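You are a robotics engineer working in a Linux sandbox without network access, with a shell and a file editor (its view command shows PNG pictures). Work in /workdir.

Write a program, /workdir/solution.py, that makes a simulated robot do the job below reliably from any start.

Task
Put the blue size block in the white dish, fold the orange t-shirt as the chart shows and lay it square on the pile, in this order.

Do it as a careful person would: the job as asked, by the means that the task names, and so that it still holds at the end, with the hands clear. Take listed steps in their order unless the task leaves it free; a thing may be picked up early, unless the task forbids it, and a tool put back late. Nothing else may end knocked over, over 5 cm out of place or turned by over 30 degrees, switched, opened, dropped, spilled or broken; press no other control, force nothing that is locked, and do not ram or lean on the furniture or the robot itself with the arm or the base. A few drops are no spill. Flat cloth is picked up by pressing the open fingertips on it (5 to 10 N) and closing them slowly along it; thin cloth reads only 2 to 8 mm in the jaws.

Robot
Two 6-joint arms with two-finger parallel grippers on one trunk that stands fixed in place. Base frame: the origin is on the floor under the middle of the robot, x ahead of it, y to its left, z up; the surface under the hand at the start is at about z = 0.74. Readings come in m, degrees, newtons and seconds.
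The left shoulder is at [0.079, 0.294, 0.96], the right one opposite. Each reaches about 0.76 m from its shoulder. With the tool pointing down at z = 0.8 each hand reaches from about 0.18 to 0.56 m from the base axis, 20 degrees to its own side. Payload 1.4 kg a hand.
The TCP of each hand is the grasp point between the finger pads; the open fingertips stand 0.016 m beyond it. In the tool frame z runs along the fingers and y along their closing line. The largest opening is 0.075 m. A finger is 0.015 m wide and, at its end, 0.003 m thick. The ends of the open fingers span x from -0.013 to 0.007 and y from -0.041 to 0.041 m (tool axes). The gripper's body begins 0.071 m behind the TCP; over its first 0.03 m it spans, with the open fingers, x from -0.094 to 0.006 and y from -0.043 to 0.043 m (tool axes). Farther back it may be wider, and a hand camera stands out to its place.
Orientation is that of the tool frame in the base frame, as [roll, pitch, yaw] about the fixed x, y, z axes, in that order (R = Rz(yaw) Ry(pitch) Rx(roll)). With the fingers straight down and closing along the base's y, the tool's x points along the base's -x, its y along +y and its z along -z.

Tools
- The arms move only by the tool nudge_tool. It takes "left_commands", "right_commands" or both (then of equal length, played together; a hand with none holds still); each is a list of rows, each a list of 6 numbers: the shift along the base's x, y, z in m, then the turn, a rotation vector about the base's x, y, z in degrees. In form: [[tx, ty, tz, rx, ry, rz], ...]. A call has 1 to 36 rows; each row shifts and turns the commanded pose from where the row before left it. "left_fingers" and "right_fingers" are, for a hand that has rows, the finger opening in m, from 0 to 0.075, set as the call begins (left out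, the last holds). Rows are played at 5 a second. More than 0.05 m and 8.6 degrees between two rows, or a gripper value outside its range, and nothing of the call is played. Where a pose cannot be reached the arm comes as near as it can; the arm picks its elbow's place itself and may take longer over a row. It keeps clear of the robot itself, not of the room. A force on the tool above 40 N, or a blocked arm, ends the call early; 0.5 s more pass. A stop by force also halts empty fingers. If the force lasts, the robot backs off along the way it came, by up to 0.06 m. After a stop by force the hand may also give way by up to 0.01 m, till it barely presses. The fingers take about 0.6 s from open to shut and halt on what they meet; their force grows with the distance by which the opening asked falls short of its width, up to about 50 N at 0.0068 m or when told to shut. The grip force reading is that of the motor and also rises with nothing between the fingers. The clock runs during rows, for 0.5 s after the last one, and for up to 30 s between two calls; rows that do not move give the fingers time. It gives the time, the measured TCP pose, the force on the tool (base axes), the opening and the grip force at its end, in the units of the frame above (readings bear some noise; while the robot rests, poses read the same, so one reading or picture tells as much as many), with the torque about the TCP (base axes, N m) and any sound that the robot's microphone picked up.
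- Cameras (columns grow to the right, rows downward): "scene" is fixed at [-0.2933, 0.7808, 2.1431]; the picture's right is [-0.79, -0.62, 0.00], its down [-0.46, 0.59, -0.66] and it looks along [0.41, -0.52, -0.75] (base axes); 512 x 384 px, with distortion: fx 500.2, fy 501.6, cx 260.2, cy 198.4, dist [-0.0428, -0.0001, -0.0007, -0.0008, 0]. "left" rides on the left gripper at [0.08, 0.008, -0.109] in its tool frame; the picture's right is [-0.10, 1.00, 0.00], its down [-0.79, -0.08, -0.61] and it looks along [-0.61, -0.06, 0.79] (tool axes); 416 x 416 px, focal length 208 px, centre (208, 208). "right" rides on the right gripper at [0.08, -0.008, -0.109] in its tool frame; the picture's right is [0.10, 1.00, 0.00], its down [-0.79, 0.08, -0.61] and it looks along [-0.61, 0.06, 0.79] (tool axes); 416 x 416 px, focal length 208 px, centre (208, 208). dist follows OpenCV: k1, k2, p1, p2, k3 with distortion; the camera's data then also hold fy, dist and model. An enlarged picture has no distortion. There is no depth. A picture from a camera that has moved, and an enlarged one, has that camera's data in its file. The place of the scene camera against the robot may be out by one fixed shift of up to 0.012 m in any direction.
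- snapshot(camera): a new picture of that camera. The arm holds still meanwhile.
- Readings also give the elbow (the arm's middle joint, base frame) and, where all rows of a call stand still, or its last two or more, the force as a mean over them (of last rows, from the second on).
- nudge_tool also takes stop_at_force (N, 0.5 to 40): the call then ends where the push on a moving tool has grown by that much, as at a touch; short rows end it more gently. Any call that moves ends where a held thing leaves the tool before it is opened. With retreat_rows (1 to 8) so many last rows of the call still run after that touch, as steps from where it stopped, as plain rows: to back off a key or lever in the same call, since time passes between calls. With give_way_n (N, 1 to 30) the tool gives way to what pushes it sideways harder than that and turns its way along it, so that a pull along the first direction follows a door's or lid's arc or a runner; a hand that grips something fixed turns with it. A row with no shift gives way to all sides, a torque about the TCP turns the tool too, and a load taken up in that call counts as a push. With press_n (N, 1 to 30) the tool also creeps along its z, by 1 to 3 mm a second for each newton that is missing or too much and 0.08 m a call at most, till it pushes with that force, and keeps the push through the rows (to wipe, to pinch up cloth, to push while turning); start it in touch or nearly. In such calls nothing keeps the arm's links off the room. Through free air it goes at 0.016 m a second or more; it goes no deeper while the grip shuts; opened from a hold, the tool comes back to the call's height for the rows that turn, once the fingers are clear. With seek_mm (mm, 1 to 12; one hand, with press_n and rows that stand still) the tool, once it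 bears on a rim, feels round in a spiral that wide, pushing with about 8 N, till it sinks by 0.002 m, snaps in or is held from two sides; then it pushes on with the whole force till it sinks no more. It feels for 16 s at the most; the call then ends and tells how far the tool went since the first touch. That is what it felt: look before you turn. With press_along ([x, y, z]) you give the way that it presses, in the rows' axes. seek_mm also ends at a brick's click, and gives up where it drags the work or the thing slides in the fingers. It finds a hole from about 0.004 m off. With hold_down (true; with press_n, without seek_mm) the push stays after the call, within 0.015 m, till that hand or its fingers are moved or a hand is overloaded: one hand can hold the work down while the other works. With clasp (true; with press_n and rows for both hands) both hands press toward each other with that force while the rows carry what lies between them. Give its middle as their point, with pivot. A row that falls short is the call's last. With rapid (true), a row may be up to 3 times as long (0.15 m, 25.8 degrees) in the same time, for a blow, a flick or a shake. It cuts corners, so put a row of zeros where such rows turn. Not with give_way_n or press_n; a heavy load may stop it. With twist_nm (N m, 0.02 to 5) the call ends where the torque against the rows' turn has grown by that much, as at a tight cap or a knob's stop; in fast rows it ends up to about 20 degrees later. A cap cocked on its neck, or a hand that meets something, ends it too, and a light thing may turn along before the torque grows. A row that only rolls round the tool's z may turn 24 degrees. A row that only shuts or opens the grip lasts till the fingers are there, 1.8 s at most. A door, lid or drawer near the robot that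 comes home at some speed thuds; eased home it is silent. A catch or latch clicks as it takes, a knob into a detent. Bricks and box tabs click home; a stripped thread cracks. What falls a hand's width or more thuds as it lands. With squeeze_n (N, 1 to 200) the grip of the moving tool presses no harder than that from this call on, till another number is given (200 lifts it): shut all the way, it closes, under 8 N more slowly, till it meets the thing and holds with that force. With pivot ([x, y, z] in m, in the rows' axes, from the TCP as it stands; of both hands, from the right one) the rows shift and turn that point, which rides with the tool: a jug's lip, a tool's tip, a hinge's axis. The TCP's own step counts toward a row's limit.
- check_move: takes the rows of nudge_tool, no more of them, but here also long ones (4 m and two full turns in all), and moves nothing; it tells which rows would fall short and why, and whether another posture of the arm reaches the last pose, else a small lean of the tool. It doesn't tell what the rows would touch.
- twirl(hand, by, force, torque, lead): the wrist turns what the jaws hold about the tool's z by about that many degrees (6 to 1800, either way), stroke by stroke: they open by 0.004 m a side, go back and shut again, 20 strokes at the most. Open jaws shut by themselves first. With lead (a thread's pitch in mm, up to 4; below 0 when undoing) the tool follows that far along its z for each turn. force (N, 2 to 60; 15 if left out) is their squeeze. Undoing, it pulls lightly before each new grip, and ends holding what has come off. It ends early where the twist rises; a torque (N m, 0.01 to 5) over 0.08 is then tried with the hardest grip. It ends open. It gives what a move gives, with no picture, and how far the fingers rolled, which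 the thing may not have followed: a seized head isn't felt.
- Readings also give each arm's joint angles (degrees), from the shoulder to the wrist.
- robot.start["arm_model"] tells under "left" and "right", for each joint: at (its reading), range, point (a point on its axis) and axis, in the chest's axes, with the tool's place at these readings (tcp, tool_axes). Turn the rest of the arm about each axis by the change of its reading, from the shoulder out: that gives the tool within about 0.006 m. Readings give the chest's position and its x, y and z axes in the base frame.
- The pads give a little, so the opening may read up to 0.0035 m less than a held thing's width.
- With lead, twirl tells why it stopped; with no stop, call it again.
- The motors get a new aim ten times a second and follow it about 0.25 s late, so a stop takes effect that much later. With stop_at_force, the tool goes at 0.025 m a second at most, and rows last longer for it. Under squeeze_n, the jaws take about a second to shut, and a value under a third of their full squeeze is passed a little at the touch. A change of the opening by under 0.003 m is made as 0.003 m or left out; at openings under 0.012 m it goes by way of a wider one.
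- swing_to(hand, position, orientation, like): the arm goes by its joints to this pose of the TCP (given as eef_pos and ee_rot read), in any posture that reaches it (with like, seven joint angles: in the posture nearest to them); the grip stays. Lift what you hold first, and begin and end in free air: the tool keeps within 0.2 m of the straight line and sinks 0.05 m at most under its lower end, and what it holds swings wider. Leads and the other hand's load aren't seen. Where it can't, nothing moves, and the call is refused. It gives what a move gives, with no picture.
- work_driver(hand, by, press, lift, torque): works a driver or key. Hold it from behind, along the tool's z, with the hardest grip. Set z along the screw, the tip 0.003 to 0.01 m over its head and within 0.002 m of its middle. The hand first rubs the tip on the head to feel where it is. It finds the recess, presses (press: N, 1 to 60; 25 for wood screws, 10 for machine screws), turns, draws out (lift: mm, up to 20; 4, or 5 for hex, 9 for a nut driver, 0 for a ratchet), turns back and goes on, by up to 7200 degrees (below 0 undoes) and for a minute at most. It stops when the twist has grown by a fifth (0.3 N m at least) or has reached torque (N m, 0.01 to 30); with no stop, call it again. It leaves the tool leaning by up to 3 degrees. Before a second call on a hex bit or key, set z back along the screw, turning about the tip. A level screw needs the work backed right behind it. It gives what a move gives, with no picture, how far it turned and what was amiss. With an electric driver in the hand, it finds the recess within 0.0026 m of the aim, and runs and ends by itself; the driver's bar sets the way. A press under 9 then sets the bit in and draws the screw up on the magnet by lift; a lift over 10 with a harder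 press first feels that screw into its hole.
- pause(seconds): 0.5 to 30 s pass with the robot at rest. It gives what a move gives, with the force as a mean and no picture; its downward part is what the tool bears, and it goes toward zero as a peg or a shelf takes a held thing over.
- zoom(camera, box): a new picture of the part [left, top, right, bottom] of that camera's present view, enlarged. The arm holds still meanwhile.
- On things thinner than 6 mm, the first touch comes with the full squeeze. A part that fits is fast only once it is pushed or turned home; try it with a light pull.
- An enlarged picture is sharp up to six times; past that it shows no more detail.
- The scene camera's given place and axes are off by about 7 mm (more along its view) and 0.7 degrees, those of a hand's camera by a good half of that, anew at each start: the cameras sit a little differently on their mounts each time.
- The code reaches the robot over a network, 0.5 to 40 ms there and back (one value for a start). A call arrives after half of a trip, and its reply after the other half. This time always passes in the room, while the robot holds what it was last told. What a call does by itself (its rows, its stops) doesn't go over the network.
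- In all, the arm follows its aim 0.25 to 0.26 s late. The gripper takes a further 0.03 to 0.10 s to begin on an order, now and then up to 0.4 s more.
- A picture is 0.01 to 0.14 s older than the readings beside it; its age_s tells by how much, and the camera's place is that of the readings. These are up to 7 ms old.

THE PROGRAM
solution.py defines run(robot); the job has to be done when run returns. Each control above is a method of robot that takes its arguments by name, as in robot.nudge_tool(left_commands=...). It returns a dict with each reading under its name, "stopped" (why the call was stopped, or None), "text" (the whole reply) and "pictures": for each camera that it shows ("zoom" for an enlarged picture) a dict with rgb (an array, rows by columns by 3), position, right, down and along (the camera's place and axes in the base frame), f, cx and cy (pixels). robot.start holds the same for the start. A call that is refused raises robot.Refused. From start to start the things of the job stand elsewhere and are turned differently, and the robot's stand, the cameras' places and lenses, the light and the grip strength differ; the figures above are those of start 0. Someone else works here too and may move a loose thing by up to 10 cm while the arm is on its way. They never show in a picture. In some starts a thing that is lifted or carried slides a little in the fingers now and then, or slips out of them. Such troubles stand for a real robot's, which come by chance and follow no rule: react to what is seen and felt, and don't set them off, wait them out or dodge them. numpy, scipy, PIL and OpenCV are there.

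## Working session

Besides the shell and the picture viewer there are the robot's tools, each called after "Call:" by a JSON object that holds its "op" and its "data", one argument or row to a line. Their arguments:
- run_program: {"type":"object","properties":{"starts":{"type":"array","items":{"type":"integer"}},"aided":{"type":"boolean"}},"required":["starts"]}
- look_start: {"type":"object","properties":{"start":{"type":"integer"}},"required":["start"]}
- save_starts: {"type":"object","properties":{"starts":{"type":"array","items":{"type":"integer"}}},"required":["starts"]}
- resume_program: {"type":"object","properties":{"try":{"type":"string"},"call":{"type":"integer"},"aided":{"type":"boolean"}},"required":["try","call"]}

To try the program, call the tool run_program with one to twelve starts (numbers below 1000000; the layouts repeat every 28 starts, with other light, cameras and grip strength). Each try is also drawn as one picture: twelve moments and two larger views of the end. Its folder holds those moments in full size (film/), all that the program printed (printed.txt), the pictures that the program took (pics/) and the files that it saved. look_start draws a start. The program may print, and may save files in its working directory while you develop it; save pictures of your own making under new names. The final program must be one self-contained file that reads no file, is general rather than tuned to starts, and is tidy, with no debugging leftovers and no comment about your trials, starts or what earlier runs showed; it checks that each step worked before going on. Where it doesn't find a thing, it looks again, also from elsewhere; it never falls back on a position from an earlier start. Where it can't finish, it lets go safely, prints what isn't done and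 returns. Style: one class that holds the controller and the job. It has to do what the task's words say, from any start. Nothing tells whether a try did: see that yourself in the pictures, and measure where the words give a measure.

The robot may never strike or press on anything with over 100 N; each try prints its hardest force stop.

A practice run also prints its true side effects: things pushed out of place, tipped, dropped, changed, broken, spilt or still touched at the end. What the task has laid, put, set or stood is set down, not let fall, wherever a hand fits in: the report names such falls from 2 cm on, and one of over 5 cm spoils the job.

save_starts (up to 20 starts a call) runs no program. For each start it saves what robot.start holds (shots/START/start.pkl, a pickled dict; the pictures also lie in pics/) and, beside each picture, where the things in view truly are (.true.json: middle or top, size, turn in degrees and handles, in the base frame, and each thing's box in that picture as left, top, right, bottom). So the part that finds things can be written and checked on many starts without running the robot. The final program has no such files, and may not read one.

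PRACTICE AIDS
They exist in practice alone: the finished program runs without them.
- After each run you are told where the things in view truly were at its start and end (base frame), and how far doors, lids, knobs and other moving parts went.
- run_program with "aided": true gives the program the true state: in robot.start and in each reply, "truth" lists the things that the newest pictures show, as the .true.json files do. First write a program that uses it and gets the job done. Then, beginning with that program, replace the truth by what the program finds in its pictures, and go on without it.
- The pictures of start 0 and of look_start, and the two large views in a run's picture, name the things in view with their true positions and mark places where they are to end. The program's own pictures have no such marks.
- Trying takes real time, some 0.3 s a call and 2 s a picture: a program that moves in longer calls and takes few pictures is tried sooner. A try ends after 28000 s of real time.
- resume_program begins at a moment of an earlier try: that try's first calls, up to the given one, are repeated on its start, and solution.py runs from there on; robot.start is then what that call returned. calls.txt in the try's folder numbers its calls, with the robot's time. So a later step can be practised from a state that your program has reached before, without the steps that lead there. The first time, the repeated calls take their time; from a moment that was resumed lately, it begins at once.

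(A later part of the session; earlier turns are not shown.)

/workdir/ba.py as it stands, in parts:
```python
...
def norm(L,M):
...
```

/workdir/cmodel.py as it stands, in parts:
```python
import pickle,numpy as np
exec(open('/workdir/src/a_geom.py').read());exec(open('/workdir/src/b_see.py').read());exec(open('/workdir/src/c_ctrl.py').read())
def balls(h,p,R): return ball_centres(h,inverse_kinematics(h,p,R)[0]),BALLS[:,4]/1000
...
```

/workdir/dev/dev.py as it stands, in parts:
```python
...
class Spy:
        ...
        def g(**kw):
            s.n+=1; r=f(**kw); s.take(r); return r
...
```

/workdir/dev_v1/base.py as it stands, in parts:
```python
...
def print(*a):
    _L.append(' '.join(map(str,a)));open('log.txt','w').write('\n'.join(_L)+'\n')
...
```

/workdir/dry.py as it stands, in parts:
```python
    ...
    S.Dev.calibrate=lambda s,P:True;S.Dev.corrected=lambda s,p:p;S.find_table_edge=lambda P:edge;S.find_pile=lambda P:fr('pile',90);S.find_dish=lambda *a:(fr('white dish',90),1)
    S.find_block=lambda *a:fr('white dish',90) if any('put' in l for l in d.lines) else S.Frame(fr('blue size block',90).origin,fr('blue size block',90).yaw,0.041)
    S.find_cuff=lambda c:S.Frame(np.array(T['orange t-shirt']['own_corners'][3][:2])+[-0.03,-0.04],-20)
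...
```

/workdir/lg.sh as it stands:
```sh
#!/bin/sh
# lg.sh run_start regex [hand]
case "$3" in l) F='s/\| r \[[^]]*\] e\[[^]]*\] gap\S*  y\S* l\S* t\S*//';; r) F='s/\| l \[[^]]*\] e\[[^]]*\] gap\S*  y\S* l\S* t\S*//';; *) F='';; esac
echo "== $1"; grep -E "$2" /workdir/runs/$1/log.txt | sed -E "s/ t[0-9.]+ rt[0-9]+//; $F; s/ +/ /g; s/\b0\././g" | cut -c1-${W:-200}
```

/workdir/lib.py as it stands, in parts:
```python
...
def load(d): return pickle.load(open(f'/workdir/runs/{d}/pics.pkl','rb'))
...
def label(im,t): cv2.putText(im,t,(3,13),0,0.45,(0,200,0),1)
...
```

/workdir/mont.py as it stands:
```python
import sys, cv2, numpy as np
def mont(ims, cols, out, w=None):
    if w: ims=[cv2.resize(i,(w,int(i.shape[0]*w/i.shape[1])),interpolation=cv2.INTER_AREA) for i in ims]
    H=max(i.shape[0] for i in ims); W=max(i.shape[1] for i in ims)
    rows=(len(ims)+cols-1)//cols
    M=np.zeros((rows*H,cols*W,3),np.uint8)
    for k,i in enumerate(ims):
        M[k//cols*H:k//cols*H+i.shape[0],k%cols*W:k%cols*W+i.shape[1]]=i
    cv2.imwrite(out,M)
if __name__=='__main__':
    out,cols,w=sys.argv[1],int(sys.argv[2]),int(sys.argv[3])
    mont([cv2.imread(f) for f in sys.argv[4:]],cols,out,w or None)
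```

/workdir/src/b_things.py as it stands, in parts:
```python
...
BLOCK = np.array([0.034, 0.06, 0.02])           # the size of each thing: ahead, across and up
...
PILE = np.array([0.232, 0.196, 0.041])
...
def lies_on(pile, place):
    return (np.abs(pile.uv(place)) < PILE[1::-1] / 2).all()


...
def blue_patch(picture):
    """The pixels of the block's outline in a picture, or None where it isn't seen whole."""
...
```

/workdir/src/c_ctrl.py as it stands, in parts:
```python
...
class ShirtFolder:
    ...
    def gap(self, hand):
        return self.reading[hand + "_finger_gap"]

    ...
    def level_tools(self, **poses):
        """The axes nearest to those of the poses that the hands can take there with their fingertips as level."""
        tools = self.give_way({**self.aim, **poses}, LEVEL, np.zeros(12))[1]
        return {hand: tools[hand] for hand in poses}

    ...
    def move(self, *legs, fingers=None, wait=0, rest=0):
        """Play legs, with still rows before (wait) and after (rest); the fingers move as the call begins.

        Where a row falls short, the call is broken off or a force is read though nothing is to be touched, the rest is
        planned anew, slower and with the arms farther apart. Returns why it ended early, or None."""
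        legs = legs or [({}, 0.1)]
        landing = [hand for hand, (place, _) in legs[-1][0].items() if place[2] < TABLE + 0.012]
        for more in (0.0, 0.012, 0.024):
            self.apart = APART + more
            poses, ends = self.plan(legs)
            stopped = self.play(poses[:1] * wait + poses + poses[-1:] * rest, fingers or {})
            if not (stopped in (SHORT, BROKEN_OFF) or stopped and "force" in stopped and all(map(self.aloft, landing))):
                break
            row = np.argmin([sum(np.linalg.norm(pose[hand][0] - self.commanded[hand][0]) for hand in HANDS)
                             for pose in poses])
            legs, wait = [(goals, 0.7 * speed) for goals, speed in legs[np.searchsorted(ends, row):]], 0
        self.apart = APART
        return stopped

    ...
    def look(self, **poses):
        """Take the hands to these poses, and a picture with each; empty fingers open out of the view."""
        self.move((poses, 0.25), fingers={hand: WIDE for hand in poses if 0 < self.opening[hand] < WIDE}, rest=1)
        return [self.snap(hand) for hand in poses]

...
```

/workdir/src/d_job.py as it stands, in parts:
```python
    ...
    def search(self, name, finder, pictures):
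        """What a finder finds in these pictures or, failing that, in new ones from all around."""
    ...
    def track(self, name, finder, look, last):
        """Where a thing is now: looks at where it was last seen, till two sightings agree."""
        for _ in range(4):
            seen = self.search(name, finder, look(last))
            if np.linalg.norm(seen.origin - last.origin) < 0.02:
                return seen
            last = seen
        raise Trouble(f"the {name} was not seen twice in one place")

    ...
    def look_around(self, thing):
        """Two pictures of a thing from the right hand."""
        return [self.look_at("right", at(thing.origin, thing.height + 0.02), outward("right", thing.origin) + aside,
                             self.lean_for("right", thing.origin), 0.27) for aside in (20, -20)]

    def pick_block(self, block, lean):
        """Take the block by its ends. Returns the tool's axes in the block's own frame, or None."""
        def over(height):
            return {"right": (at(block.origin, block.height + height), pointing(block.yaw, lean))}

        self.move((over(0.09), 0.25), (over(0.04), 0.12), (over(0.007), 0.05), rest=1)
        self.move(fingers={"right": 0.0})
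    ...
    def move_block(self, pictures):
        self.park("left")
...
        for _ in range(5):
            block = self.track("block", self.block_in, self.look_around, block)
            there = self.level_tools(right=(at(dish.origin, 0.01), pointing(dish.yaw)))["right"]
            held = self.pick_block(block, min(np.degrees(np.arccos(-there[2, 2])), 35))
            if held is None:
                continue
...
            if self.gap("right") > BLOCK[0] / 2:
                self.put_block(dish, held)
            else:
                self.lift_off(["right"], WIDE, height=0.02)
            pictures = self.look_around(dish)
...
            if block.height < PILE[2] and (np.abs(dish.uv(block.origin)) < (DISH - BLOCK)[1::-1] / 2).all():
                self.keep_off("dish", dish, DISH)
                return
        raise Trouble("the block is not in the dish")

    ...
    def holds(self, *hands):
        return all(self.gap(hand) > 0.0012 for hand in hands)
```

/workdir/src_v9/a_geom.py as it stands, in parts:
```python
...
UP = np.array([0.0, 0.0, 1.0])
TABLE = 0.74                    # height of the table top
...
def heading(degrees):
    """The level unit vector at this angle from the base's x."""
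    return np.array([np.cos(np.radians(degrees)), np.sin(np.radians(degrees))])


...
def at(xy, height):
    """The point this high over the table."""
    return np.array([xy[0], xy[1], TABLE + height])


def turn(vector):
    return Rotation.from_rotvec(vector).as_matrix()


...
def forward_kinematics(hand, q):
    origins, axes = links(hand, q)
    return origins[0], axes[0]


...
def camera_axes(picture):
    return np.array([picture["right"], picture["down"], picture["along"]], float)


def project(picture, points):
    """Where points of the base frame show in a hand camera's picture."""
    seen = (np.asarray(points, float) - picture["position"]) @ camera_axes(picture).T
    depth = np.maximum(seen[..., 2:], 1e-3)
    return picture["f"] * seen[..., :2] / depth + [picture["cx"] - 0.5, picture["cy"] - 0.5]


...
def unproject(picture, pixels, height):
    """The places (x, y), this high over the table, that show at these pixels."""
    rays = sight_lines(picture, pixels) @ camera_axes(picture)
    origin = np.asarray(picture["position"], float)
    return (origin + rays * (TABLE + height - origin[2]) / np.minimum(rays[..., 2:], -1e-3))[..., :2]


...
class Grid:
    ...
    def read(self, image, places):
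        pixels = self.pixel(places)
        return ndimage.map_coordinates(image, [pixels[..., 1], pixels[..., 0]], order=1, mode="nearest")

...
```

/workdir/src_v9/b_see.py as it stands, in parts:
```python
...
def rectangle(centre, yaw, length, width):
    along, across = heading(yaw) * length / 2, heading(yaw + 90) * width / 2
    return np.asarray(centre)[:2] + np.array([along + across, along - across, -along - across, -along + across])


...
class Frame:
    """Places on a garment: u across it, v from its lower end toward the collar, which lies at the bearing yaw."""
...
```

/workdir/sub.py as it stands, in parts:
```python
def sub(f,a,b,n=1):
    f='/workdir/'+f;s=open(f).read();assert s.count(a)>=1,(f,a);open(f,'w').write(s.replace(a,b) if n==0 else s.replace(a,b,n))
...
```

View /workdir/runs/050_start47/film.png

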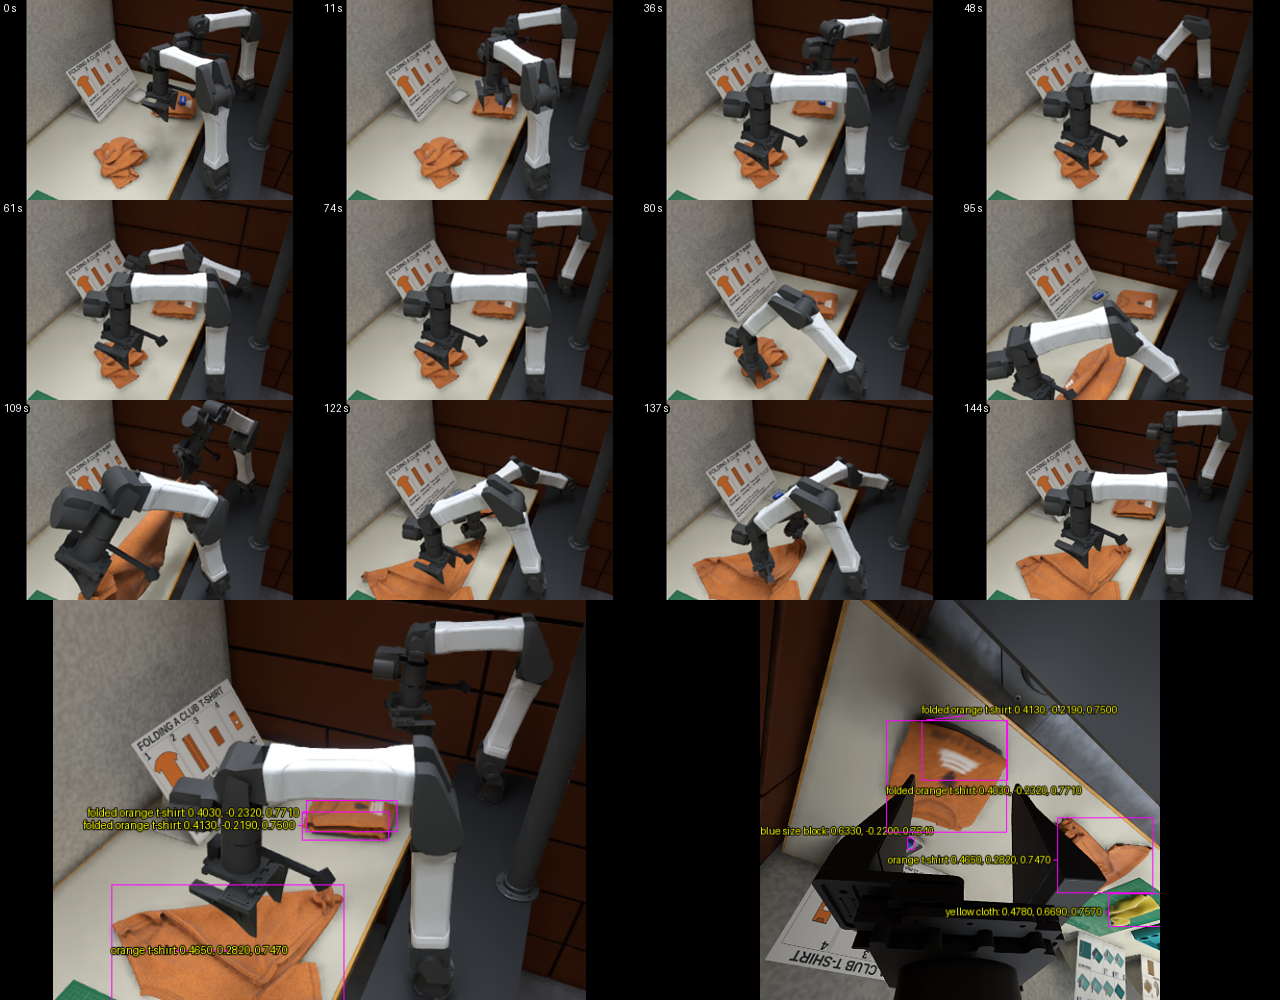

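```bash
cd /workdir && cat runs/0[2-5]*_start*/log.txt | grep -oE "gap[0-9.]+" | sed 's/gap//' | awk '$1<2.0' | sort -n | uniq -c | tr '\n' ';'; echo; ./lg.sh 050_start109 '^#.* (block|pick|put)|STOP|TROUBLE' r | head -24; python3 - <<'EOF'
from lib import *
A=[p for p in load('050_start109') if p['tag']=='block' and p['hand']=='right']
print([p['call'] for p in A]);ims=[]
for p in A[:12]:
    im=np.ascontiguousarray(p['rgb'][...,::-1]);b=blue_patch(p)
    if b is not None: cv2.polylines(im,[b],True,(0,255,0),1)
    label(im,str(p['call']));ims.append(im)
mont(ims[:8],4,'v/a.png')
EOF
```

```text
    109 0.0;      2 0.3;      2 0.7;      3 1.0;      1 1.1;      1 1.2;      1 1.3;      1 1.5;      6 1.6;     15 1.7;     61 1.8;     67 1.9;
== 050_start109
#27 block | r [ .284 -.031 1.017] e[0 0 0] gap75.0 y34 l6 t3 
#28 block | r [ .41 -.351 .946] e[-1 1 0] gap75.0 y11 l9 t-0 
#30 block | r [ .41 -.358 .946] e[0 2 0] gap75.0 y-29 l10 t0 
#32 pick | r [ .402 -.354 .79 ] e[1 1 2] gap75.0 y7 l23 t-0 
#33 pick | r [ .402 -.354 .79 ] e[0 1 2] gap59.1 y7 l23 t-0 
#34 pick | r [ .4 -.354 .858] e[-1 1 -4] gap59.1 y7 l22 t0 
#35 block | r [ .599 -.391 .897] e[1 1 1] gap59.1 y12 l34 t-0 
#37 block | r [ .603 -.359 .9 ] e[0 0 4] gap59.1 y-28 l35 t0 
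#39 put | r [ .651 -.379 .79 ] e[0 3 5] gap59.1 y-0 l25 t-1 
#40 put | r [ .65 -.38 .753] e[-1 1 4] gap59.1 y-0 l23 t-0 
#41 put | r [ .65 -.382 .845] e[ 0 0 -5] gap75.0 y-0 l27 t-1 
#42 block | r [ .603 -.392 .905] e[3 1 9] gap75.0 y12 l35 t-1 
#44 block | r [ .605 -.357 .898] e[0 1 2] gap75.0 y-28 l35 t0 
#46 block | r [ .252 -.199 1.006] e[2 1 3] gap75.0 y-0 l0 t-0 
#49 block | r [ .251 -.277 1.082] e[ 1 3 -1] gap75.0 y15 l22 t-3 
#51 block | r [ .251 -.277 1.082] e[ 1 3 -1] gap75.0 y15 l22 t-3 
#53 block | r [ .421 -.25 .985] e[1 0 1] gap75.0 y11 l1 t-0 
#56 block | r [ .4 -.15 .943] e[ 0 0 -1] gap75.0 y-30 l-0 t-0 
#59 block | r [ .332 -.298 .963] e[ 2 2 -1] gap75.0 y60 l-0 t0 
#62 block | r [ .251 -.221 .924] e[ 1 -1 0] gap75.0 y25 l-0 t-0 
#65 block | r [ .331 -.08 .983] e[1 1 0] gap75.0 y75 l0 t-0 
#66 block | r [ .331 -.079 .983] e[1 1 0] gap75.0 y75 l0 t-0 
#69 block | r [ .282 -.02 1.023] e[ 2 0 -1] gap75.0 y35 l7 t2 
[29, 31, 36, 38, 43, 45, 48, 52, 55, 58, 61, 64, 68, 71, 74, 77, 80, 83, 86, 89, 94, 97]
```

View /workdir/v/a.png

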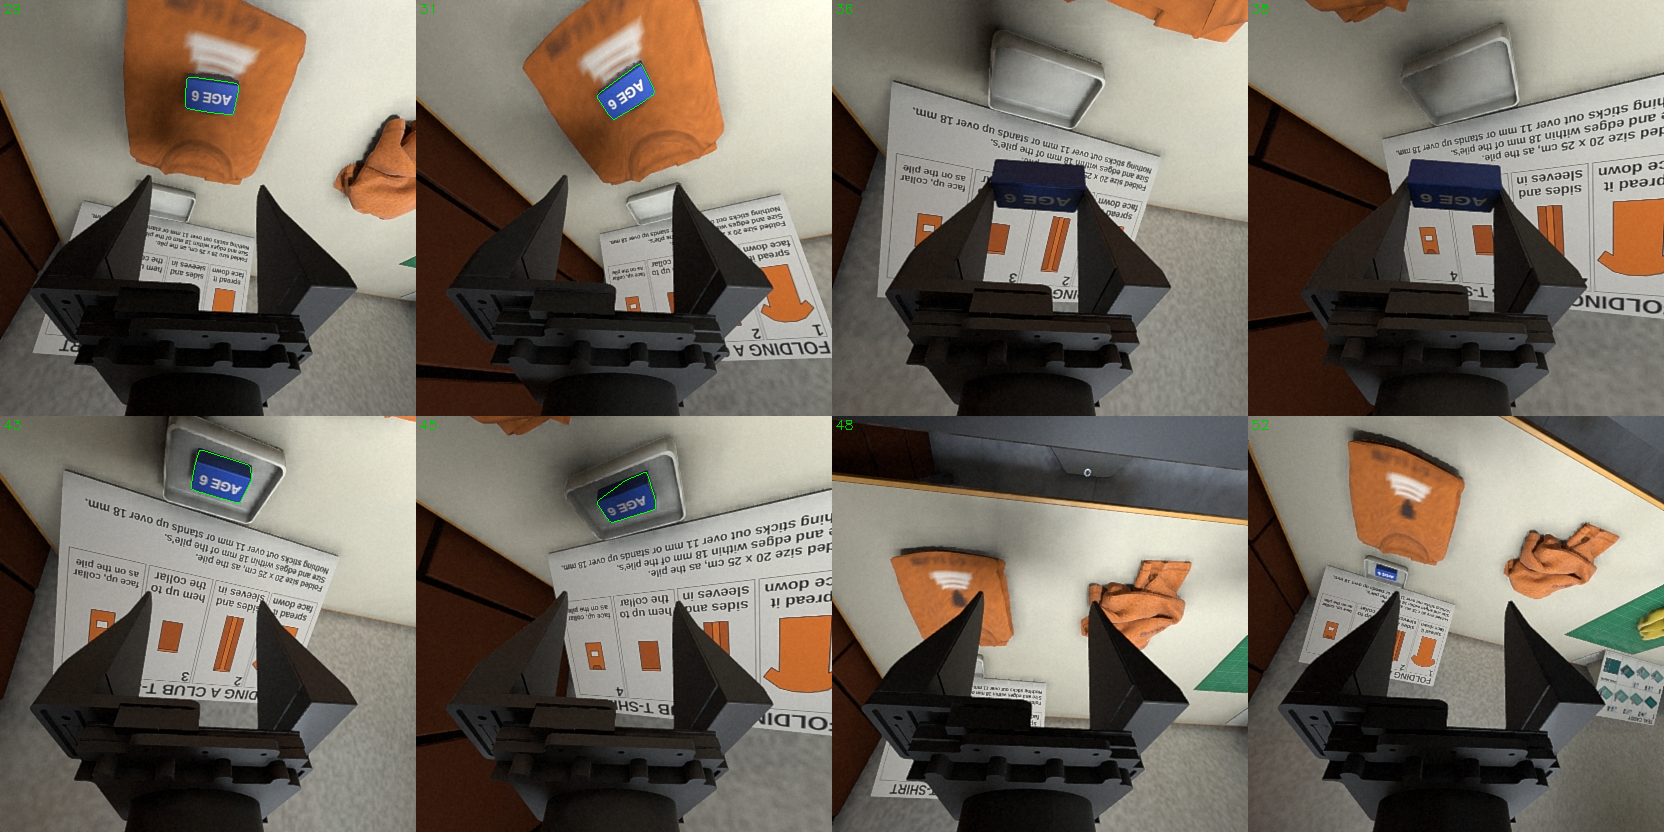

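```bash
cd /workdir && cat > fb.py <<'EOF'
from lib import *
def dbg(pictures,pile):
    sights = [(picture, patch) for picture in pictures for patch in [blue_patch(picture)] if patch is not None]
    ways = heading(np.arange(0, 360, 22.5))
    def misses(x, support):
        corners = [at(xy, support + up) for xy in rectangle(x, x[2], *BLOCK[:2]) for up in (0, BLOCK[2])]
        return np.concatenate([(project(picture, corners) @ ways).max(0) - (patch @ ways).max(0) - 0.5 for picture, patch in sights])
    out=[]
    for support in (PILE[2], 0.002):
        middle = np.median([unproject(picture, patch.mean(0), support + 0.01) for picture, patch in sights], axis=0)
        fit = min((least_squares(misses, [*middle, yaw], args=[support], loss="cauchy", f_scale=2, x_scale=[1, 1, 2000]) for yaw in (-60, 0, 60)), key=lambda fit: fit.cost)
        out.append(f"{fit.x} on{int(lies_on(pile,fit.x[:2]))} med{np.median(np.abs(fit.fun)):.1f}")
    return len(sights),out
if __name__=='__main__':
  for d in sys.argv[1:]:
    A=[p for p in load(d) if p['tag']=='block' and p['hand']=='right'];ST=pickle.load(open(f'runs/{d}/states.pkl','rb'));pile=Frame(*ST[max(ST)]['state']['pile'][1:])
    print(d,pile.origin,pile.yaw)
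    for k in range(0,min(len(A),6),2):
        try: print(A[k]['call'],dbg(A[k:k+2],pile))
        except Exception as e: print(A[k]['call'],'none')
    print({h:np.degrees(e[:6]) for h,e in A[0]['errors'].items()})
EOF
python3 fb.py 050_start109 050_start53 050_start81 050_start58 050_start114
```

```text
050_start109 [ 0.433 -0.356] 3.6347190819803945
29 (2, ['[ 0.401 -0.355  7.283] on1 med1.6', '[ 0.414 -0.355 12.046] on1 med1.6'])
36 none
43 (2, ['[  0.611  -0.378 -16.635] on0 med6.8', '[ 0.634 -0.38   0.739] on0 med4.6'])
{'left': array([ 0.021,  0.669,  0.258,  1.316, -1.111, -2.323]), 'right': array([-0.301,  0.2  ,  0.232,  2.9  , -0.865,  0.57 ])}
050_start53 [ 0.437 -0.352] 3.788383261077623
29 none
33 (2, ['[ 0.405 -0.351  6.795] on1 med1.9', '[ 0.418 -0.352 12.184] on1 med1.5'])
40 (2, ['[ 0.45  -0.404  2.961] on1 med2.3', '[ 0.468 -0.41   5.647] on1 med2.3'])
{'left': array([-0.498,  0.285, -0.421,  2.449, -1.042, -2.067]), 'right': array([ 0.071,  0.538,  0.014,  3.079, -0.895,  0.976])}
050_start81 [ 0.433 -0.351] 4.4969089489156
27 none
31 (2, ['[ 0.403 -0.35   9.427] on1 med1.9', '[ 0.414 -0.351 11.218] on1 med1.4'])
39 none
{'left': array([-0.009,  0.252, -0.149,  2.154, -0.958, -2.185]), 'right': array([-0.205,  0.711, -0.115,  3.372, -0.833,  0.999])}
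050_start58 [ 0.452 -0.175] -6.876792739748279
28 none
33 (2, ['[ 0.42  -0.165  4.514] on1 med2.2', '[ 0.433 -0.157 -3.813] on1 med3.0'])
40 none
{'left': array([-0.293,  0.637,  0.053, -0.444, -1.995,  1.263]), 'right': array([ 0.406,  0.544, -0.083, -0.675,  1.99 ,  2.008])}
050_start114 [ 0.453 -0.179] -6.909322718405933
27 none
32 (2, ['[ 0.423 -0.168  5.5  ] on1 med2.0', '[ 0.436 -0.16  -4.764] on1 med2.6'])
40 none
{'left': array([-0.736,  0.575,  0.126, -0.58 , -2.163,  1.462]), 'right': array([ 0.362,  0.556, -0.065, -0.94 ,  1.913,  2.037])}
numpy/_core/fromnumeric.py:3860: RuntimeWarning: Mean of empty slice.
  return _methods._mean(a, axis=axis, dtype=dtype,
numpy/_core/_methods.py:144: RuntimeWarning: invalid value encountered in scalar divide
  ret = ret.dtype.type(ret / rcount)
```

```bash
cd /workdir && python3 - <<'EOF'
from lib import *
rows=[]
for d in sorted(glob.glob('runs/050_*')+glob.glob('runs/044_*')+glob.glob('runs/039_*')):
    A=[p for p in load(d[5:]) if p['tag']=='block' and p['hand']=='right'];L=open(d+'/log.txt').read().split('\n');out=[]
    for p in A[:14]:
        b=blue_patch(p)
        if b is None or p['position'][2]>1.1: continue
        c=p['truth']['blue size block']['centre'];yaw=p['truth']['blue size block']['yaw']
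        if c[2]>0.8: continue
        q=project(p,[at(xy,c[2]-TABLE+up) for xy in rectangle(c,yaw+90,*BLOCK[:2]) for up in(-.01,.01)]);e=(b.max(0)+b.min(0)-q.max(0)-q.min(0))/2
        out.append(f"{p['call']}:{'D' if c[2]<.77 else 'P'}{e.round().astype(int).tolist()}a{p['age_s']*100:.0f}")
    print(d[5:].replace('start',''),*out)
EOF
```

```text
039_102 29:P[1, 4]a5 31:P[0, 2]a4 45:D[1, 5]a4 47:D[4, 1]a3
039_112 29:P[3, 4]a10 31:P[1, 3]a13 43:D[3, 3]a11 45:D[5, -2]a11
039_118 27:P[1, 3]a2 29:P[-1, 2]a4 34:P[1, 3]a3 36:P[-1, 3]a4 38:P[2, 5]a4 40:P[1, 4]a5 52:D[0, 4]a4 54:D[4, 2]a2
039_119 27:P[2, -1]a12 29:P[0, -1]a13 42:D[0, -1]a10 45:D[0, -1]a10
039_121 29:P[1, 2]a11 31:P[0, 2]a11 44:D[0, 2]a12 46:D[2, 0]a14
039_122 29:P[0, -1]a9 31:P[-1, -1]a11 44:D[-1, 0]a9 46:D[0, -1]a11
039_124 28:P[3, 1]a4 30:P[1, 0]a3 42:D[1, 1]a4 44:D[2, -1]a4
039_126 27:P[-1, 0]a2 29:P[-1, 0]a3 41:D[-1, 3]a4 43:D[1, 0]a3
039_127 30:P[0, 0]a11 32:P[-3, 0]a11 44:D[-3, 0]a13 46:D[-3, 0]a11
039_128 29:P[0, 2]a5 31:P[0, 2]a4 43:D[-2, 3]a3 45:D[1, 4]a4
039_129 28:P[3, 1]a4 30:P[1, -1]a3 42:D[1, 1]a4 44:D[1, -2]a4
039_131 32:P[1, -1]a9 34:P[-1, -1]a11 46:D[-1, -1]a11 48:D[-1, -2]a12
044_140 29:P[2, 3]a2 31:P[0, 1]a5 44:D[2, 3]a5 46:D[5, -1]a5
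044_141 27:P[0, -2]a4 29:P[-2, -1]a3 41:D[-2, 1]a3 43:D[-1, 1]a4
044_143 28:P[-1, -2]a5 30:P[-4, 0]a5 43:D[-2, -1]a2 45:D[-1, 0]a4
044_144 29:P[1, -1]a8 31:P[-1, 0]a9 43:D[0, 0]a7 45:D[0, -1]a10
044_145 28:P[-1, -1]a2 30:P[-3, 0]a3 42:D[0, 2]a5 44:D[0, 0]a4
044_147 27:P[-2, -1]a4 29:P[-2, 1]a2 42:D[-2, 2]a3 44:D[-1, 3]a4
044_149 27:P[3, 1]a4 29:P[0, 0]a5 42:D[0, 1]a5 44:D[1, 0]a4
044_151 29:P[1, 4]a5 31:P[1, 1]a3 43:D[2, 4]a4 45:D[4, -1]a3
044_153 28:P[-1, -2]a4 30:P[-3, 0]a4 42:D[0, 5]a2 44:D[2, 1]a4
044_155 28:P[-2, 0]a3 30:P[-4, 2]a4 42:D[-2, 1]a3 44:D[-2, 1]a4
044_157 27:P[1, 4]a3 29:P[0, 2]a3 41:D[0, 4]a5 43:D[3, 1]a2
044_158 30:P[1, 4]a4 32:P[1, 1]a4 45:D[1, 6]a4 48:D[4, 2]a4
050_109 29:P[-1, 0]a6 31:P[-3, 1]a6 43:D[3, -16]a3 45:D[-2, 0]a4
050_114 32:P[0, 2]a4 34:P[-2, 3]a4 48:D[-3, 2]a2 51:D[1, 1]a4
050_116 27:P[2, 1]a10 29:P[1, -1]a11 41:D[1, 2]a10 43:D[2, -1]a12
050_47 28:P[2, 0]a2 30:P[0, -1]a3 42:D[1, -1]a4 44:D[1, -2]a2
050_49 32:P[0, 0]a8 34:P[-3, 0]a9 48:D[-2, 1]a9 50:D[-1, 1]a8
050_51 28:P[1, 2]a2 30:P[1, 1]a2 43:D[2, 3]a4 45:D[4, 0]a4
050_53 33:P[1, 4]a11 35:P[1, 2]a11 40:P[2, 5]a9 42:P[1, 3]a12 44:P[1, 6]a10 46:P[4, 2]a9 58:D[9, -15]a11 60:D[4, 1]a10 62:D[2, 3]a9 64:D[4, 1]a10
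050_54 28:P[-1, 0]a4 30:P[-2, 1]a4 43:D[-1, 0]a5 45:D[0, -1]a3
050_58 33:P[3, 4]a2 35:P[1, 1]a4 48:D[0, 1]a3 50:D[3, -1]a4
050_65 27:P[2, 2]a11 29:P[1, 1]a9 42:D[0, 3]a8 45:D[3, 0]a11
050_81 31:P[3, 1]a2 33:P[0, -1]a4 46:D[4, -6]a5 48:D[3, -3]a4
050_91 31:P[2, 1]a4 33:P[2, 0]a2 47:D[1, 4]a2 49:D[2, 2]a5
```

```bash
cd /workdir && python3 - <<'EOF'
from lib import *
for d in ('050_start109','050_start53','050_start81','044_start153'):
    A=[p for p in load(d) if p['hand']=='right'];M=[]
    for p in A:
        rp,ra=forward_kinematics('right',p['joints']);g=p['given'];M.append((ra.T@(np.array(g['position'])-rp),camera_axes(g)@ra))
    m0=np.median([m[0] for m in M],0);R0=np.median([m[1] for m in M],0)
    print(d,*[f"{p['call']}:{np.linalg.norm(m[0]-m0)*1000:.0f}/{np.degrees(np.linalg.norm(Rotation.from_matrix(m[1]@R0.T).as_rotvec())):.1f}" for p,m in zip(A,M)][:24])
    for p in A[8:16]: print('   ',p['call'],np.degrees(p['joints']).round(1),np.array(p['given']['position']))
EOF
sed -n 36,47p runs/050_start109/calls.txt; grep -E "^#(39|40|41|42|44) " runs/050_start109/log.txt | cut -c100-330
```

```text
050_start109 3:0/0.1 7:1/0.0 11:0/0.1 14:2/0.1 17:2/0.1 20:1/0.2 23:3/0.1 26:2/0.1 29:0/0.1 31:2/0.1 36:1/0.0 38:2/0.1 43:2/0.1 45:3/0.0 48:0/0.1 52:1/0.1 55:0/0.1 58:2/0.0 61:3/0.1 64:1/0.0 68:3/0.1 71:1/0.0 74:0/0.0 77:0/0.1
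    29 [ -7.2  14.9  90.3  62.5  88.3 -18.7] [ 0.306 -0.379  1.056]
    31 [-10.   15.   90.1  62.4  93.7  17.6] [ 0.31  -0.32   1.054]
    36 [-12.3  37.8  72.8  34.1  77.6 -21.4] [ 0.462 -0.43   0.959]
    38 [ -2.9  37.1  73.5  33.8 104.5  20.4] [ 0.471 -0.302  0.96 ]
    43 [-12.3  37.4  72.3  33.8  77.5 -21. ] [ 0.464 -0.43   0.964]
    45 [ -2.6  37.5  73.5  33.1 104.8  20.3] [ 0.474 -0.301  0.957]
    48 [25.1 -5.7 99.7 82.4 91.1 24.4] [ 0.161 -0.206  1.127]
    52 [ 10.3 -24.7  95.2  84.   91.7  -6.3] [ 0.127 -0.313  1.168]
050_start53 3:1/0.1 7:0/0.1 11:0/0.1 14:2/0.0 17:2/0.1 20:1/0.1 23:3/0.1 26:1/0.0 29:1/0.1 31:2/0.1 33:0/0.1 35:2/0.1 40:0/0.1 42:2/0.0 44:1/0.0 46:2/0.0 51:1/0.1 53:2/0.0 58:2/0.2 60:1/0.1 62:1/0.1 64:1/0.1 67:1/0.0 70:0/0.1
    29 [-11.9  36.8  74.1  33.1  77.4 -21.4] [ 0.464 -0.422  0.96 ]
    31 [ -2.2  37.   73.6  33.  104.7  20. ] [ 0.476 -0.294  0.96 ]
    33 [ -6.4  15.3  89.9  62.3  88.2 -18.7] [ 0.312 -0.371  1.054]
    35 [-9.  15.2 90.  62.2 93.6 17.8] [ 0.315 -0.31   1.053]
    40 [ -6.9  15.3  89.4  62.4  87.7 -18.8] [ 0.313 -0.373  1.056]
    42 [-9.1 15.3 89.5 61.9 94.  17.8] [ 0.317 -0.312  1.053]
    44 [-15.   18.9  84.7  58.2  85.9 -20.4] [ 0.331 -0.418  1.048]
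    46 [-14.5  19.2  84.6  58.1  95.9  18.9] [ 0.345 -0.343  1.045]
050_start81 3:1/0.0 6:0/0.2 9:0/0.1 12:2/0.1 15:2/0.1 18:0/0.0 21:2/0.1 24:1/0.0 27:0/0.1 29:2/0.0 31:0/0.1 33:2/0.1 39:1/0.1 41:2/0.0 46:1/0.1 48:2/0.0 59:3/0.1 61:1/0.1 133:1/0.0 137:1/0.1 143:1/0.1 145:1/0.1 147:0/0.1 163:1/0.1
    27 [-12.1  36.4  74.9  33.   77.5 -21.7] [ 0.46  -0.424  0.96 ]
    29 [ -2.5  36.7  74.2  33.1 104.5  20. ] [ 0.472 -0.296  0.959]
    31 [ -6.3  14.5  91.   61.5  88.1 -18.9] [ 0.309 -0.371  1.054]
    33 [-9.2 14.5 91.  61.9 93.7 17.3] [ 0.31  -0.312  1.053]
    39 [-11.9  36.3  75.2  32.3  77.2 -21.7] [ 0.461 -0.422  0.959]
    41 [ -2.3  36.2  75.1  32.5 104.5  20. ] [ 0.471 -0.294  0.959]
    46 [-11.8  36.6  74.   33.4  77.6 -21.6] [ 0.462 -0.422  0.963]
    48 [ -2.3  36.2  74.9  32.9 104.6  19.9] [ 0.47  -0.294  0.96 ]
044_start153 3:1/0.1 6:0/0.0 9:0/0.1 13:1/0.1 16:2/0.1 19:1/0.0 22:2/0.0 25:1/0.0 28:2/0.1 30:0/0.1 35:1/0.2 37:2/0.1 42:1/0.1 44:2/0.1 55:2/0.1 57:1/0.1 134:1/0.1 138:1/0.1 144:1/0.0 146:1/0.2 148:0/0.1 166:1/0.1 176:1/0.1 178:1/0.1
    28 [ 35.4   0.7 107.1  63.3  91.1  -9.1] [ 0.22  -0.224  1.059]
    30 [ 28.5   0.3 107.3  63.6  93.7  23.3] [ 0.199 -0.184  1.058]
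    35 [ -4.7  26.   85.6  41.8  84.  -15.6] [ 0.398 -0.364  0.99 ]
    37 [  0.4  26.1  86.2  41.4 101.1  25.8] [ 0.404 -0.265  0.985]
    42 [ -4.3  27.1  85.3  41.8  83.8 -15.5] [ 0.4   -0.363  0.985]
    44 [  1.   26.1  85.3  41.7 101.5  26. ] [ 0.406 -0.261  0.988]
    55 [ 56.9  30.8  80.2  39.6  83.2 -14.2] [ 0.288 -0.011  0.98 ]
    57 [ 63.7  31.9  78.1  41.1 103.4  27.5] [0.196 0.053 0.979]
36 53.8 s snapshot
37 55.6 s nudge_tool
38 55.6 s snapshot
39 60.4 s nudge_tool
40 62.7 s nudge_tool
41 64.9 s nudge_tool
42 66.0 s nudge_tool
43 66.0 s snapshot
44 67.8 s nudge_tool
45 67.8 s snapshot
46 72.9 s nudge_tool
47 73.0 s snapshot
9 ] e[0 3 5] gap59.1  y-0 l25 t-1 
53] e[-1  1  4] gap59.1  y-0 l23 t-0 
45] e[ 0  0 -5] gap75.0  y-0 l27 t-1 
.905] e[3 1 9] gap75.0  y12 l35 t-1 
.898] e[0 1 2] gap75.0  y-28 l35 t0 
```

```bash
cd /workdir && ./lg.sh 050_start114 '^#.* (pick|put)' r; W=330 ./lg.sh 050_start116 '^#.* (shake|S1)|STOP|PINCH sh|DRAW' l | head -14; W=300 ./lg.sh 050_start58 '^#.* (shake)|STOP|DRAW' l | head -9;  W=300 ./lg.sh 050_start81 '^#.* (packet) |STOP' | tail -7; W=300 ./lg.sh 050_start49 '^#.* (lay_out|H1) |STOP' | head -7
```

```text
== 050_start114
#35 pick | r [ .423 -.167 .79 ] e[0 1 2] gap75.0 y5 l35 t0 
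#36 pick | r [ .422 -.168 .789] e[0 1 0] gap59.0 y5 l35 t0 
#37 pick | r [ .421 -.168 .855] e[-1 0 -5] gap59.0 y5 l35 t0 
#44 put | r [ .694 -.181 .786] e[-3 1 0] gap59.0 y6 l39 t1 
#45 put | r [ .701 -.179 .76 ] e[ 5 3 11] gap59.0 y27 l38 t-15 
#46 put | r [ .694 -.179 .844] e[-2 3 -6] gap75.0 y6 l41 t1 
== 050_start116
#44 shake | l [.32 .4 1.01] e[0 0 0] gap75.1 y0 l2 t1 
#45 S1 | l [.332 .158 .904] e[0 0 1] gap75.1 y-40 l-10 t-0 
#47 shake | l [.325 .197 .742] e[1 1 9] gap35.0 y-40 l-0 t0 
#48 shake | l [.325 .196 .742] e[1 0 7] gap3.1 y-40 l0 t0 
PINCH shake [.035 .007] l 3.1 y-40 l0 t0 F7
DRAW
STOP shake stopped in row 5 (left hand): the force on the tool passed its limit at 40 N (the readings are from after the 
#50 shake | l [.32 .196 .869] e[-4 0 -6] gap2.7 y-1 l-1 t-0 
#51 shake | l [ .38 -.116 1.325] e[ 0 2 -9] gap2.7 y19 l45 t-75 
STOP shake stopped in row 8 (left hand): the force on the tool passed its limit at 40 N (the readings are from after the 
STOP shake stopped in row 12 (left hand): the force on the tool passed its limit at 40 N (the readings are from after the
#54 shake | l [.378 .54 .925] e[-1 -2 0] gap2.7 y-0 l-0 t-0 
#59 shake | l [.379 .54 .925] e[-1 -2 1] gap2.7 y-0 l-0 t-0 
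== 050_start58
#51 shake | l [.322 .401 1.008] e[ 2 1 -1] gap75.1 y-0 l2 t0 
#55 shake | l [.551 .313 .74 ] e[ 1 -1 7] gap35.1 y-40 l1 t0 
#56 shake | l [.553 .314 .74 ] e[2 0 8] gap3.8 y-40 l1 t0 
DRAW
#57 shake | l [.55 .311 .871] e[ 0 -2 -4] gap3.8 y-1 l9 t0 
STOP shake out of reach
#59 shake | l [ .414 -.067 1.325] e[ 1 2 -9] gap2.7 y21 l48 t-74 
#60 shake | l [.411 .59 .922] e[-1 0 -3] gap2.7 y0 l4 t2 
#165 packet | l [ .516 -.002 .757] e[2 0 2] gap6.5 y-24 l40 t-40 | r [.373 .021 .747] e[ 4 8 12] gap7.1 y-1 l17 t11 
#166 packet | l [ .511 -.015 1.02 ] e[ -4 1 -10] gap6.5 y-19 l32 t-25 | r [ .364 -.009 1.023] e[-1 -1 -6] gap7.0 y-1 l17 t23 
#167 packet | l [ .596 -.259 1.032] e[-6 -3 1] gap6.3 y54 l5 t-81 | r [ .604 -.393 1.024] e[-9 13 -7] gap6.6 y67 l35 t-22 
#168 packet | l [ .356 -.282 .809] e[ 7 -6 7] gap6.1 y54 l-11 t-25 | r [ .362 -.42 .803] e[2 6 1] gap6.5 y82 l25 t-0 
STOP packet out of reach
#170 packet | l [ .334 -.265 .8 ] e[-11 11 -15] gap30.3 y53 l-11 t-22 | r [ .355 -.428 .813] e[-2 -2 -2] gap29.6 y82 l23 t-0 
#171 packet | l [ .293 -.27 .895] e[-13 9 -10] gap30.3 y50 l-13 t-24 | r [ .313 -.431 .903] e[-4 -2 -2] gap29.6 y79 l20 t-0 
== 050_start49
STOP lay_out out of reach
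#67 lay_out | l [.299 .615 1.141] e[ 0 -3 0] gap2.6 y39 l33 t8 | r [.282 .077 1.137] e[ 2 3 -3] gap2.6 y53 l38 t4 
#68 lay_out | l [.248 .717 1.079] e[-1 0 3] gap2.6 y14 l17 t21 | r [.23 .185 1.075] e[0 2 0] gap2.6 y48 l37 t15 
#69 lay_out | l [.721 .438 .761] e[-6 8 1] gap2.6 y-26 l40 t28 | r [.37 .038 .763] e[0 4 3] gap2.6 y50 l1 t0 
#70 lay_out | l [.727 .435 .886] e[0 6 4] gap74.9 y-26 l44 t33 | r [.369 .038 .763] e[0 4 3] gap2.6 y50 l1 t0 
#73 H1 | l [.366 .357 .872] e[0 8 2] gap74.9 y-0 l0 t1 | r [.369 .038 .763] e[0 4 3] gap2.6 y50 l1 t0 
```

```bash
cd /workdir && grep -h "STOP.*force\|^STOP.*broke" -r runs/0[2-5]*_start*/log.txt /dev/null | wc -l; grep -l "^STOP.*force" runs/0[2-5]*_start*/log.txt | tr '\n' ' '; echo; grep -E "^#(50|51|54) " runs/050_start116/log.txt | cut -c1-420; sed -n 46,56p runs/050_start116/calls.txt | cut -c1-400; ls runs/050_start116/film
```

```text
20
runs/028_start10/log.txt runs/028_start2/log.txt runs/028_start4/log.txt runs/028_start5/log.txt runs/028_start6/log.txt runs/028_start7/log.txt runs/028_start9/log.txt runs/029_start1/log.txt runs/033_start56/log.txt runs/039_start112/log.txt runs/039_start131/log.txt runs/045_start144/log.txt runs/050_start116/log.txt 
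#50 t82.8 rt610 shake | l [0.32  0.196 0.869] e[-4  0 -6] gap2.7  y-1 l-1 t-0 | r [ 0.251 -0.281  0.985] e[ 1 -1  0] gap75.1  y30 l-0 t-0 
#51 t88.5 rt834 shake | l [ 0.38  -0.116  1.325] e[ 0  2 -9] gap2.7  y19 l45 t-75 | r [ 0.251 -0.281  0.985] e[ 1 -1  0] gap75.1  y30 l-0 t-0 
#54 t102.2 rt1166 shake | l [0.378 0.54  0.925] e[-1 -2  0] gap2.7  y-0 l-0 t-0 | r [ 0.251 -0.281  0.985] e[0 0 0] gap75.1  y30 l-0 t-0 
46 75.0 s snapshot
47 78.9 s nudge_tool
48 80.1 s nudge_tool
49 81.8 s nudge_tool
50 82.8 s nudge_tool
51 88.5 s nudge_tool
52 91.1 s nudge_tool
53 94.3 s nudge_tool
54 102.2 s nudge_tool
55 104.5 s nudge_tool
56 104.6 s snapshot
00_0s.png
01_16s.png
02_54s.png
03_73s.png
04_94s.png
05_123s.png
06_151s.png
07_191s.png
08_234s.png
09_273s.png
10_322s.png
11_324s.png
```

View /workdir/runs/050_start116/film.png

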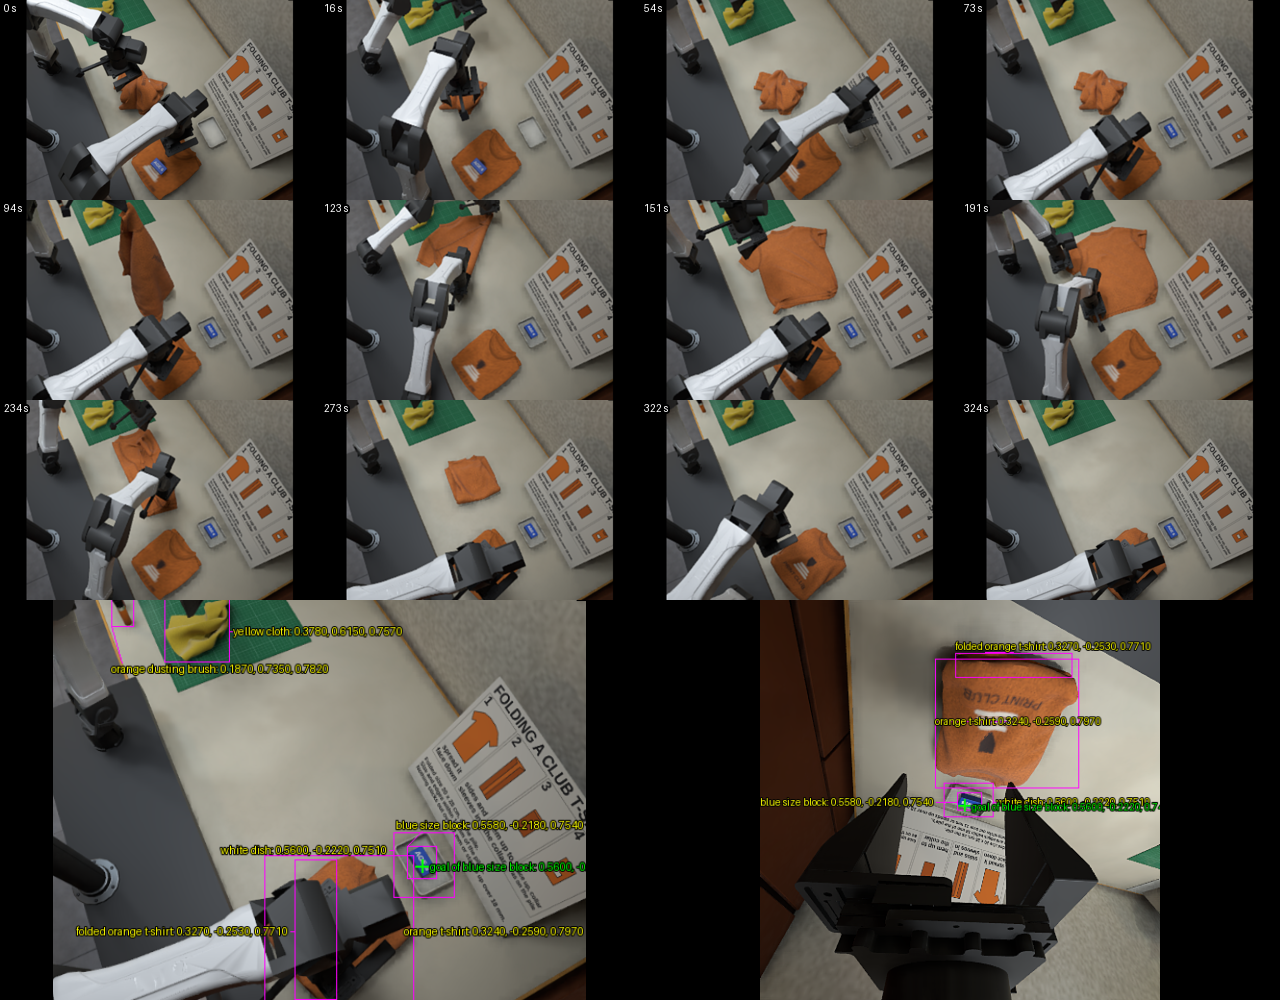

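```bash
cd /workdir && python3 - <<'EOF'
from sub import *
sub('src/d_job.py','''            seen = self.search(name, finder, look(last))
''','''            seen = finder(look(last)) or self.search(name, finder, look(last))
''')
sub('src/d_job.py','''            pictures = self.look_around(dish)
            dish, block = self.search("dish", self.dish_in, pictures), self.search("block", self.block_in, pictures)
''','''            dish = self.track("dish", self.dish_in, self.look_around, dish)
            block = self.track("block", self.block_in, self.look_around, dish)
''')
sub('src/d_job.py','self.gap(hand) > 0.0012 for hand in hands','self.gap(hand) > 0.0005 for hand in hands')
sub('src/c_ctrl.py','for more in (0.0, 0.012, 0.024):','for more in (0.0, 0.012, 0.024, 0.024, 0.024):')
sub('src/d_job.py','''        def over(height):
            return {"right": (at(dish.origin, height), turn(np.radians(dish.yaw) * UP) @ held)}

''','''        axes = self.level_tools(right=(at(dish.origin, 0.008), turn(np.radians(dish.yaw) * UP) @ held))["right"]

        def over(height):
            return {"right": (at(dish.origin, height), axes)}

''')
EOF
./mk.sh e22 && V='^#.* (put)' python3 dry.py 2 18 7 25 2>&1 | sed -E 's/ +/ /g; s/\b0\././g; s/\| l [^|]*//' | cut -c1-170; grep -B3 -E "gap(0\.[3-9]|1\.[0-2]) " runs/0[2-5]*_start*/log.txt | grep -E "gap(0\.[3-9]|1\.[0-2]) " | sed -E 's/ e\[[^]]*\]//g; s/ +/ /g' | cut -c1-190
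```

```text
2 15 242 edge .27 hem .03
#17 t30.1 put | r [ .694 -.183 .785] y10 l38 t-0 CL n7 452/196/12/41
#18 t32.4 put | r [ .694 -.183 .748] y23 l36 t-11 CL n9 489/196/11/11
#19 t34.5 put | r [ .694 -.183 .85 ] y10 l41 t-0 CL n8 474/196/11/11
18 18 246 edge .27 hem .132
#17 t30.9 put | r [ .7 -.203 .785] y3 l39 t0 CL n6 466/196/12/46
#18 t33.0 put | r [ .7 -.203 .748] y3 l38 t0 CL n8 496/196/12/18
#19 t34.9 put | r [ .7 -.203 .85 ] y4 l41 t0 CL n7 481/196/12/18
#30 t61.4 shake | r [ .25 -.28 .985] y30 l-0 t0 CL n24 295/125/5/251
7 12 242 edge .17 hem .006
#17 t29.9 put | r [ .622 -.335 .785] y-22 l20 t0 CL n6 512/196/12/84
#18 t32.0 put | r [ .622 -.335 .748] y-22 l19 t0 CL n8 539/196/12/50
#19 t33.9 put | r [ .622 -.335 .85 ] y-21 l23 t1 CL n7 535/196/12/50
25 11 246 edge .22 hem -.06
#17 t32.1 put | r [ .65 -.38 .785] y-0 l27 t-0 CL n8 520/196/12/69
#18 t34.2 put | r [ .65 -.38 .748] y-0 l26 t-0 CL n8 548/196/12/34
#19 t36.1 put | r [ .65 -.38 .85] y-0 l30 t-0 CL n7 546/196/12/34
runs/026_start3/log.txt:#121 t212.3 rt1586 strip | l [0.523 0.121 0.739] gap0.0 y-4 l4 t-3 | r [0.389 0.096 0.745] gap0.7 y-12 l-0 t16 
runs/027_start2/log.txt:#131 t251.5 rt1836 strip | l [0.484 0.019 0.74 ] gap0.0 y-25 l7 t-1 | r [0.352 0.031 0.747] gap0.3 y-20 l9 t17 
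runs/027_start2/log.txt:#140 t265.4 rt1870 strip | l [0.483 0.021 0.74 ] gap0.0 y-26 l7 t-0 | r [0.351 0.031 0.746] gap0.3 y-21 l9 t17 
runs/030_start46/log.txt:#154 t298.2 rt2626 strip | l [0.369 0.191 0.757] gap4.0 y-13 l-31 t-37 | r [0.237 0.233 0.745] gap0.7 y-21 l-23 t12 
runs/033_start74/log.txt:#157 t281.7 rt1503 one | l [0.659 0.501 0.744] gap5.0 y18 l35 t0 | r [0.6 0.141 0.751] gap1.2 y19 l52 t6 
runs/034_start85/log.txt:#70 t120.0 rt1165 H1 | l [0.341 0.433 0.744] gap1.1 y-42 l-0 t0 | r [0.338 0.108 0.762] gap2.3 y50 l3 t1 
runs/050_start47/log.txt:#71 t134.3 rt1120 H1 | l [0.622 0.019 0.756] gap1.0 y-40 l36 t2 | r [0.342 0.012 0.752] gap3.2 y49 l8 t1 
runs/050_start47/log.txt:#72 t137.3 rt1232 letgo | l [0.379 0.358 0.807] gap1.0 y-41 l0 t-0 | r [0.364 0.082 0.81 ] gap3.2 y88 l1 t-1 
runs/050_start47/log.txt:#73 t139.2 rt1278 letgo | l [0.38 0.358 0.749] gap1.0 y-41 l1 t-0 | r [0.365 0.084 0.753] gap3.2 y88 l1 t-1 
```

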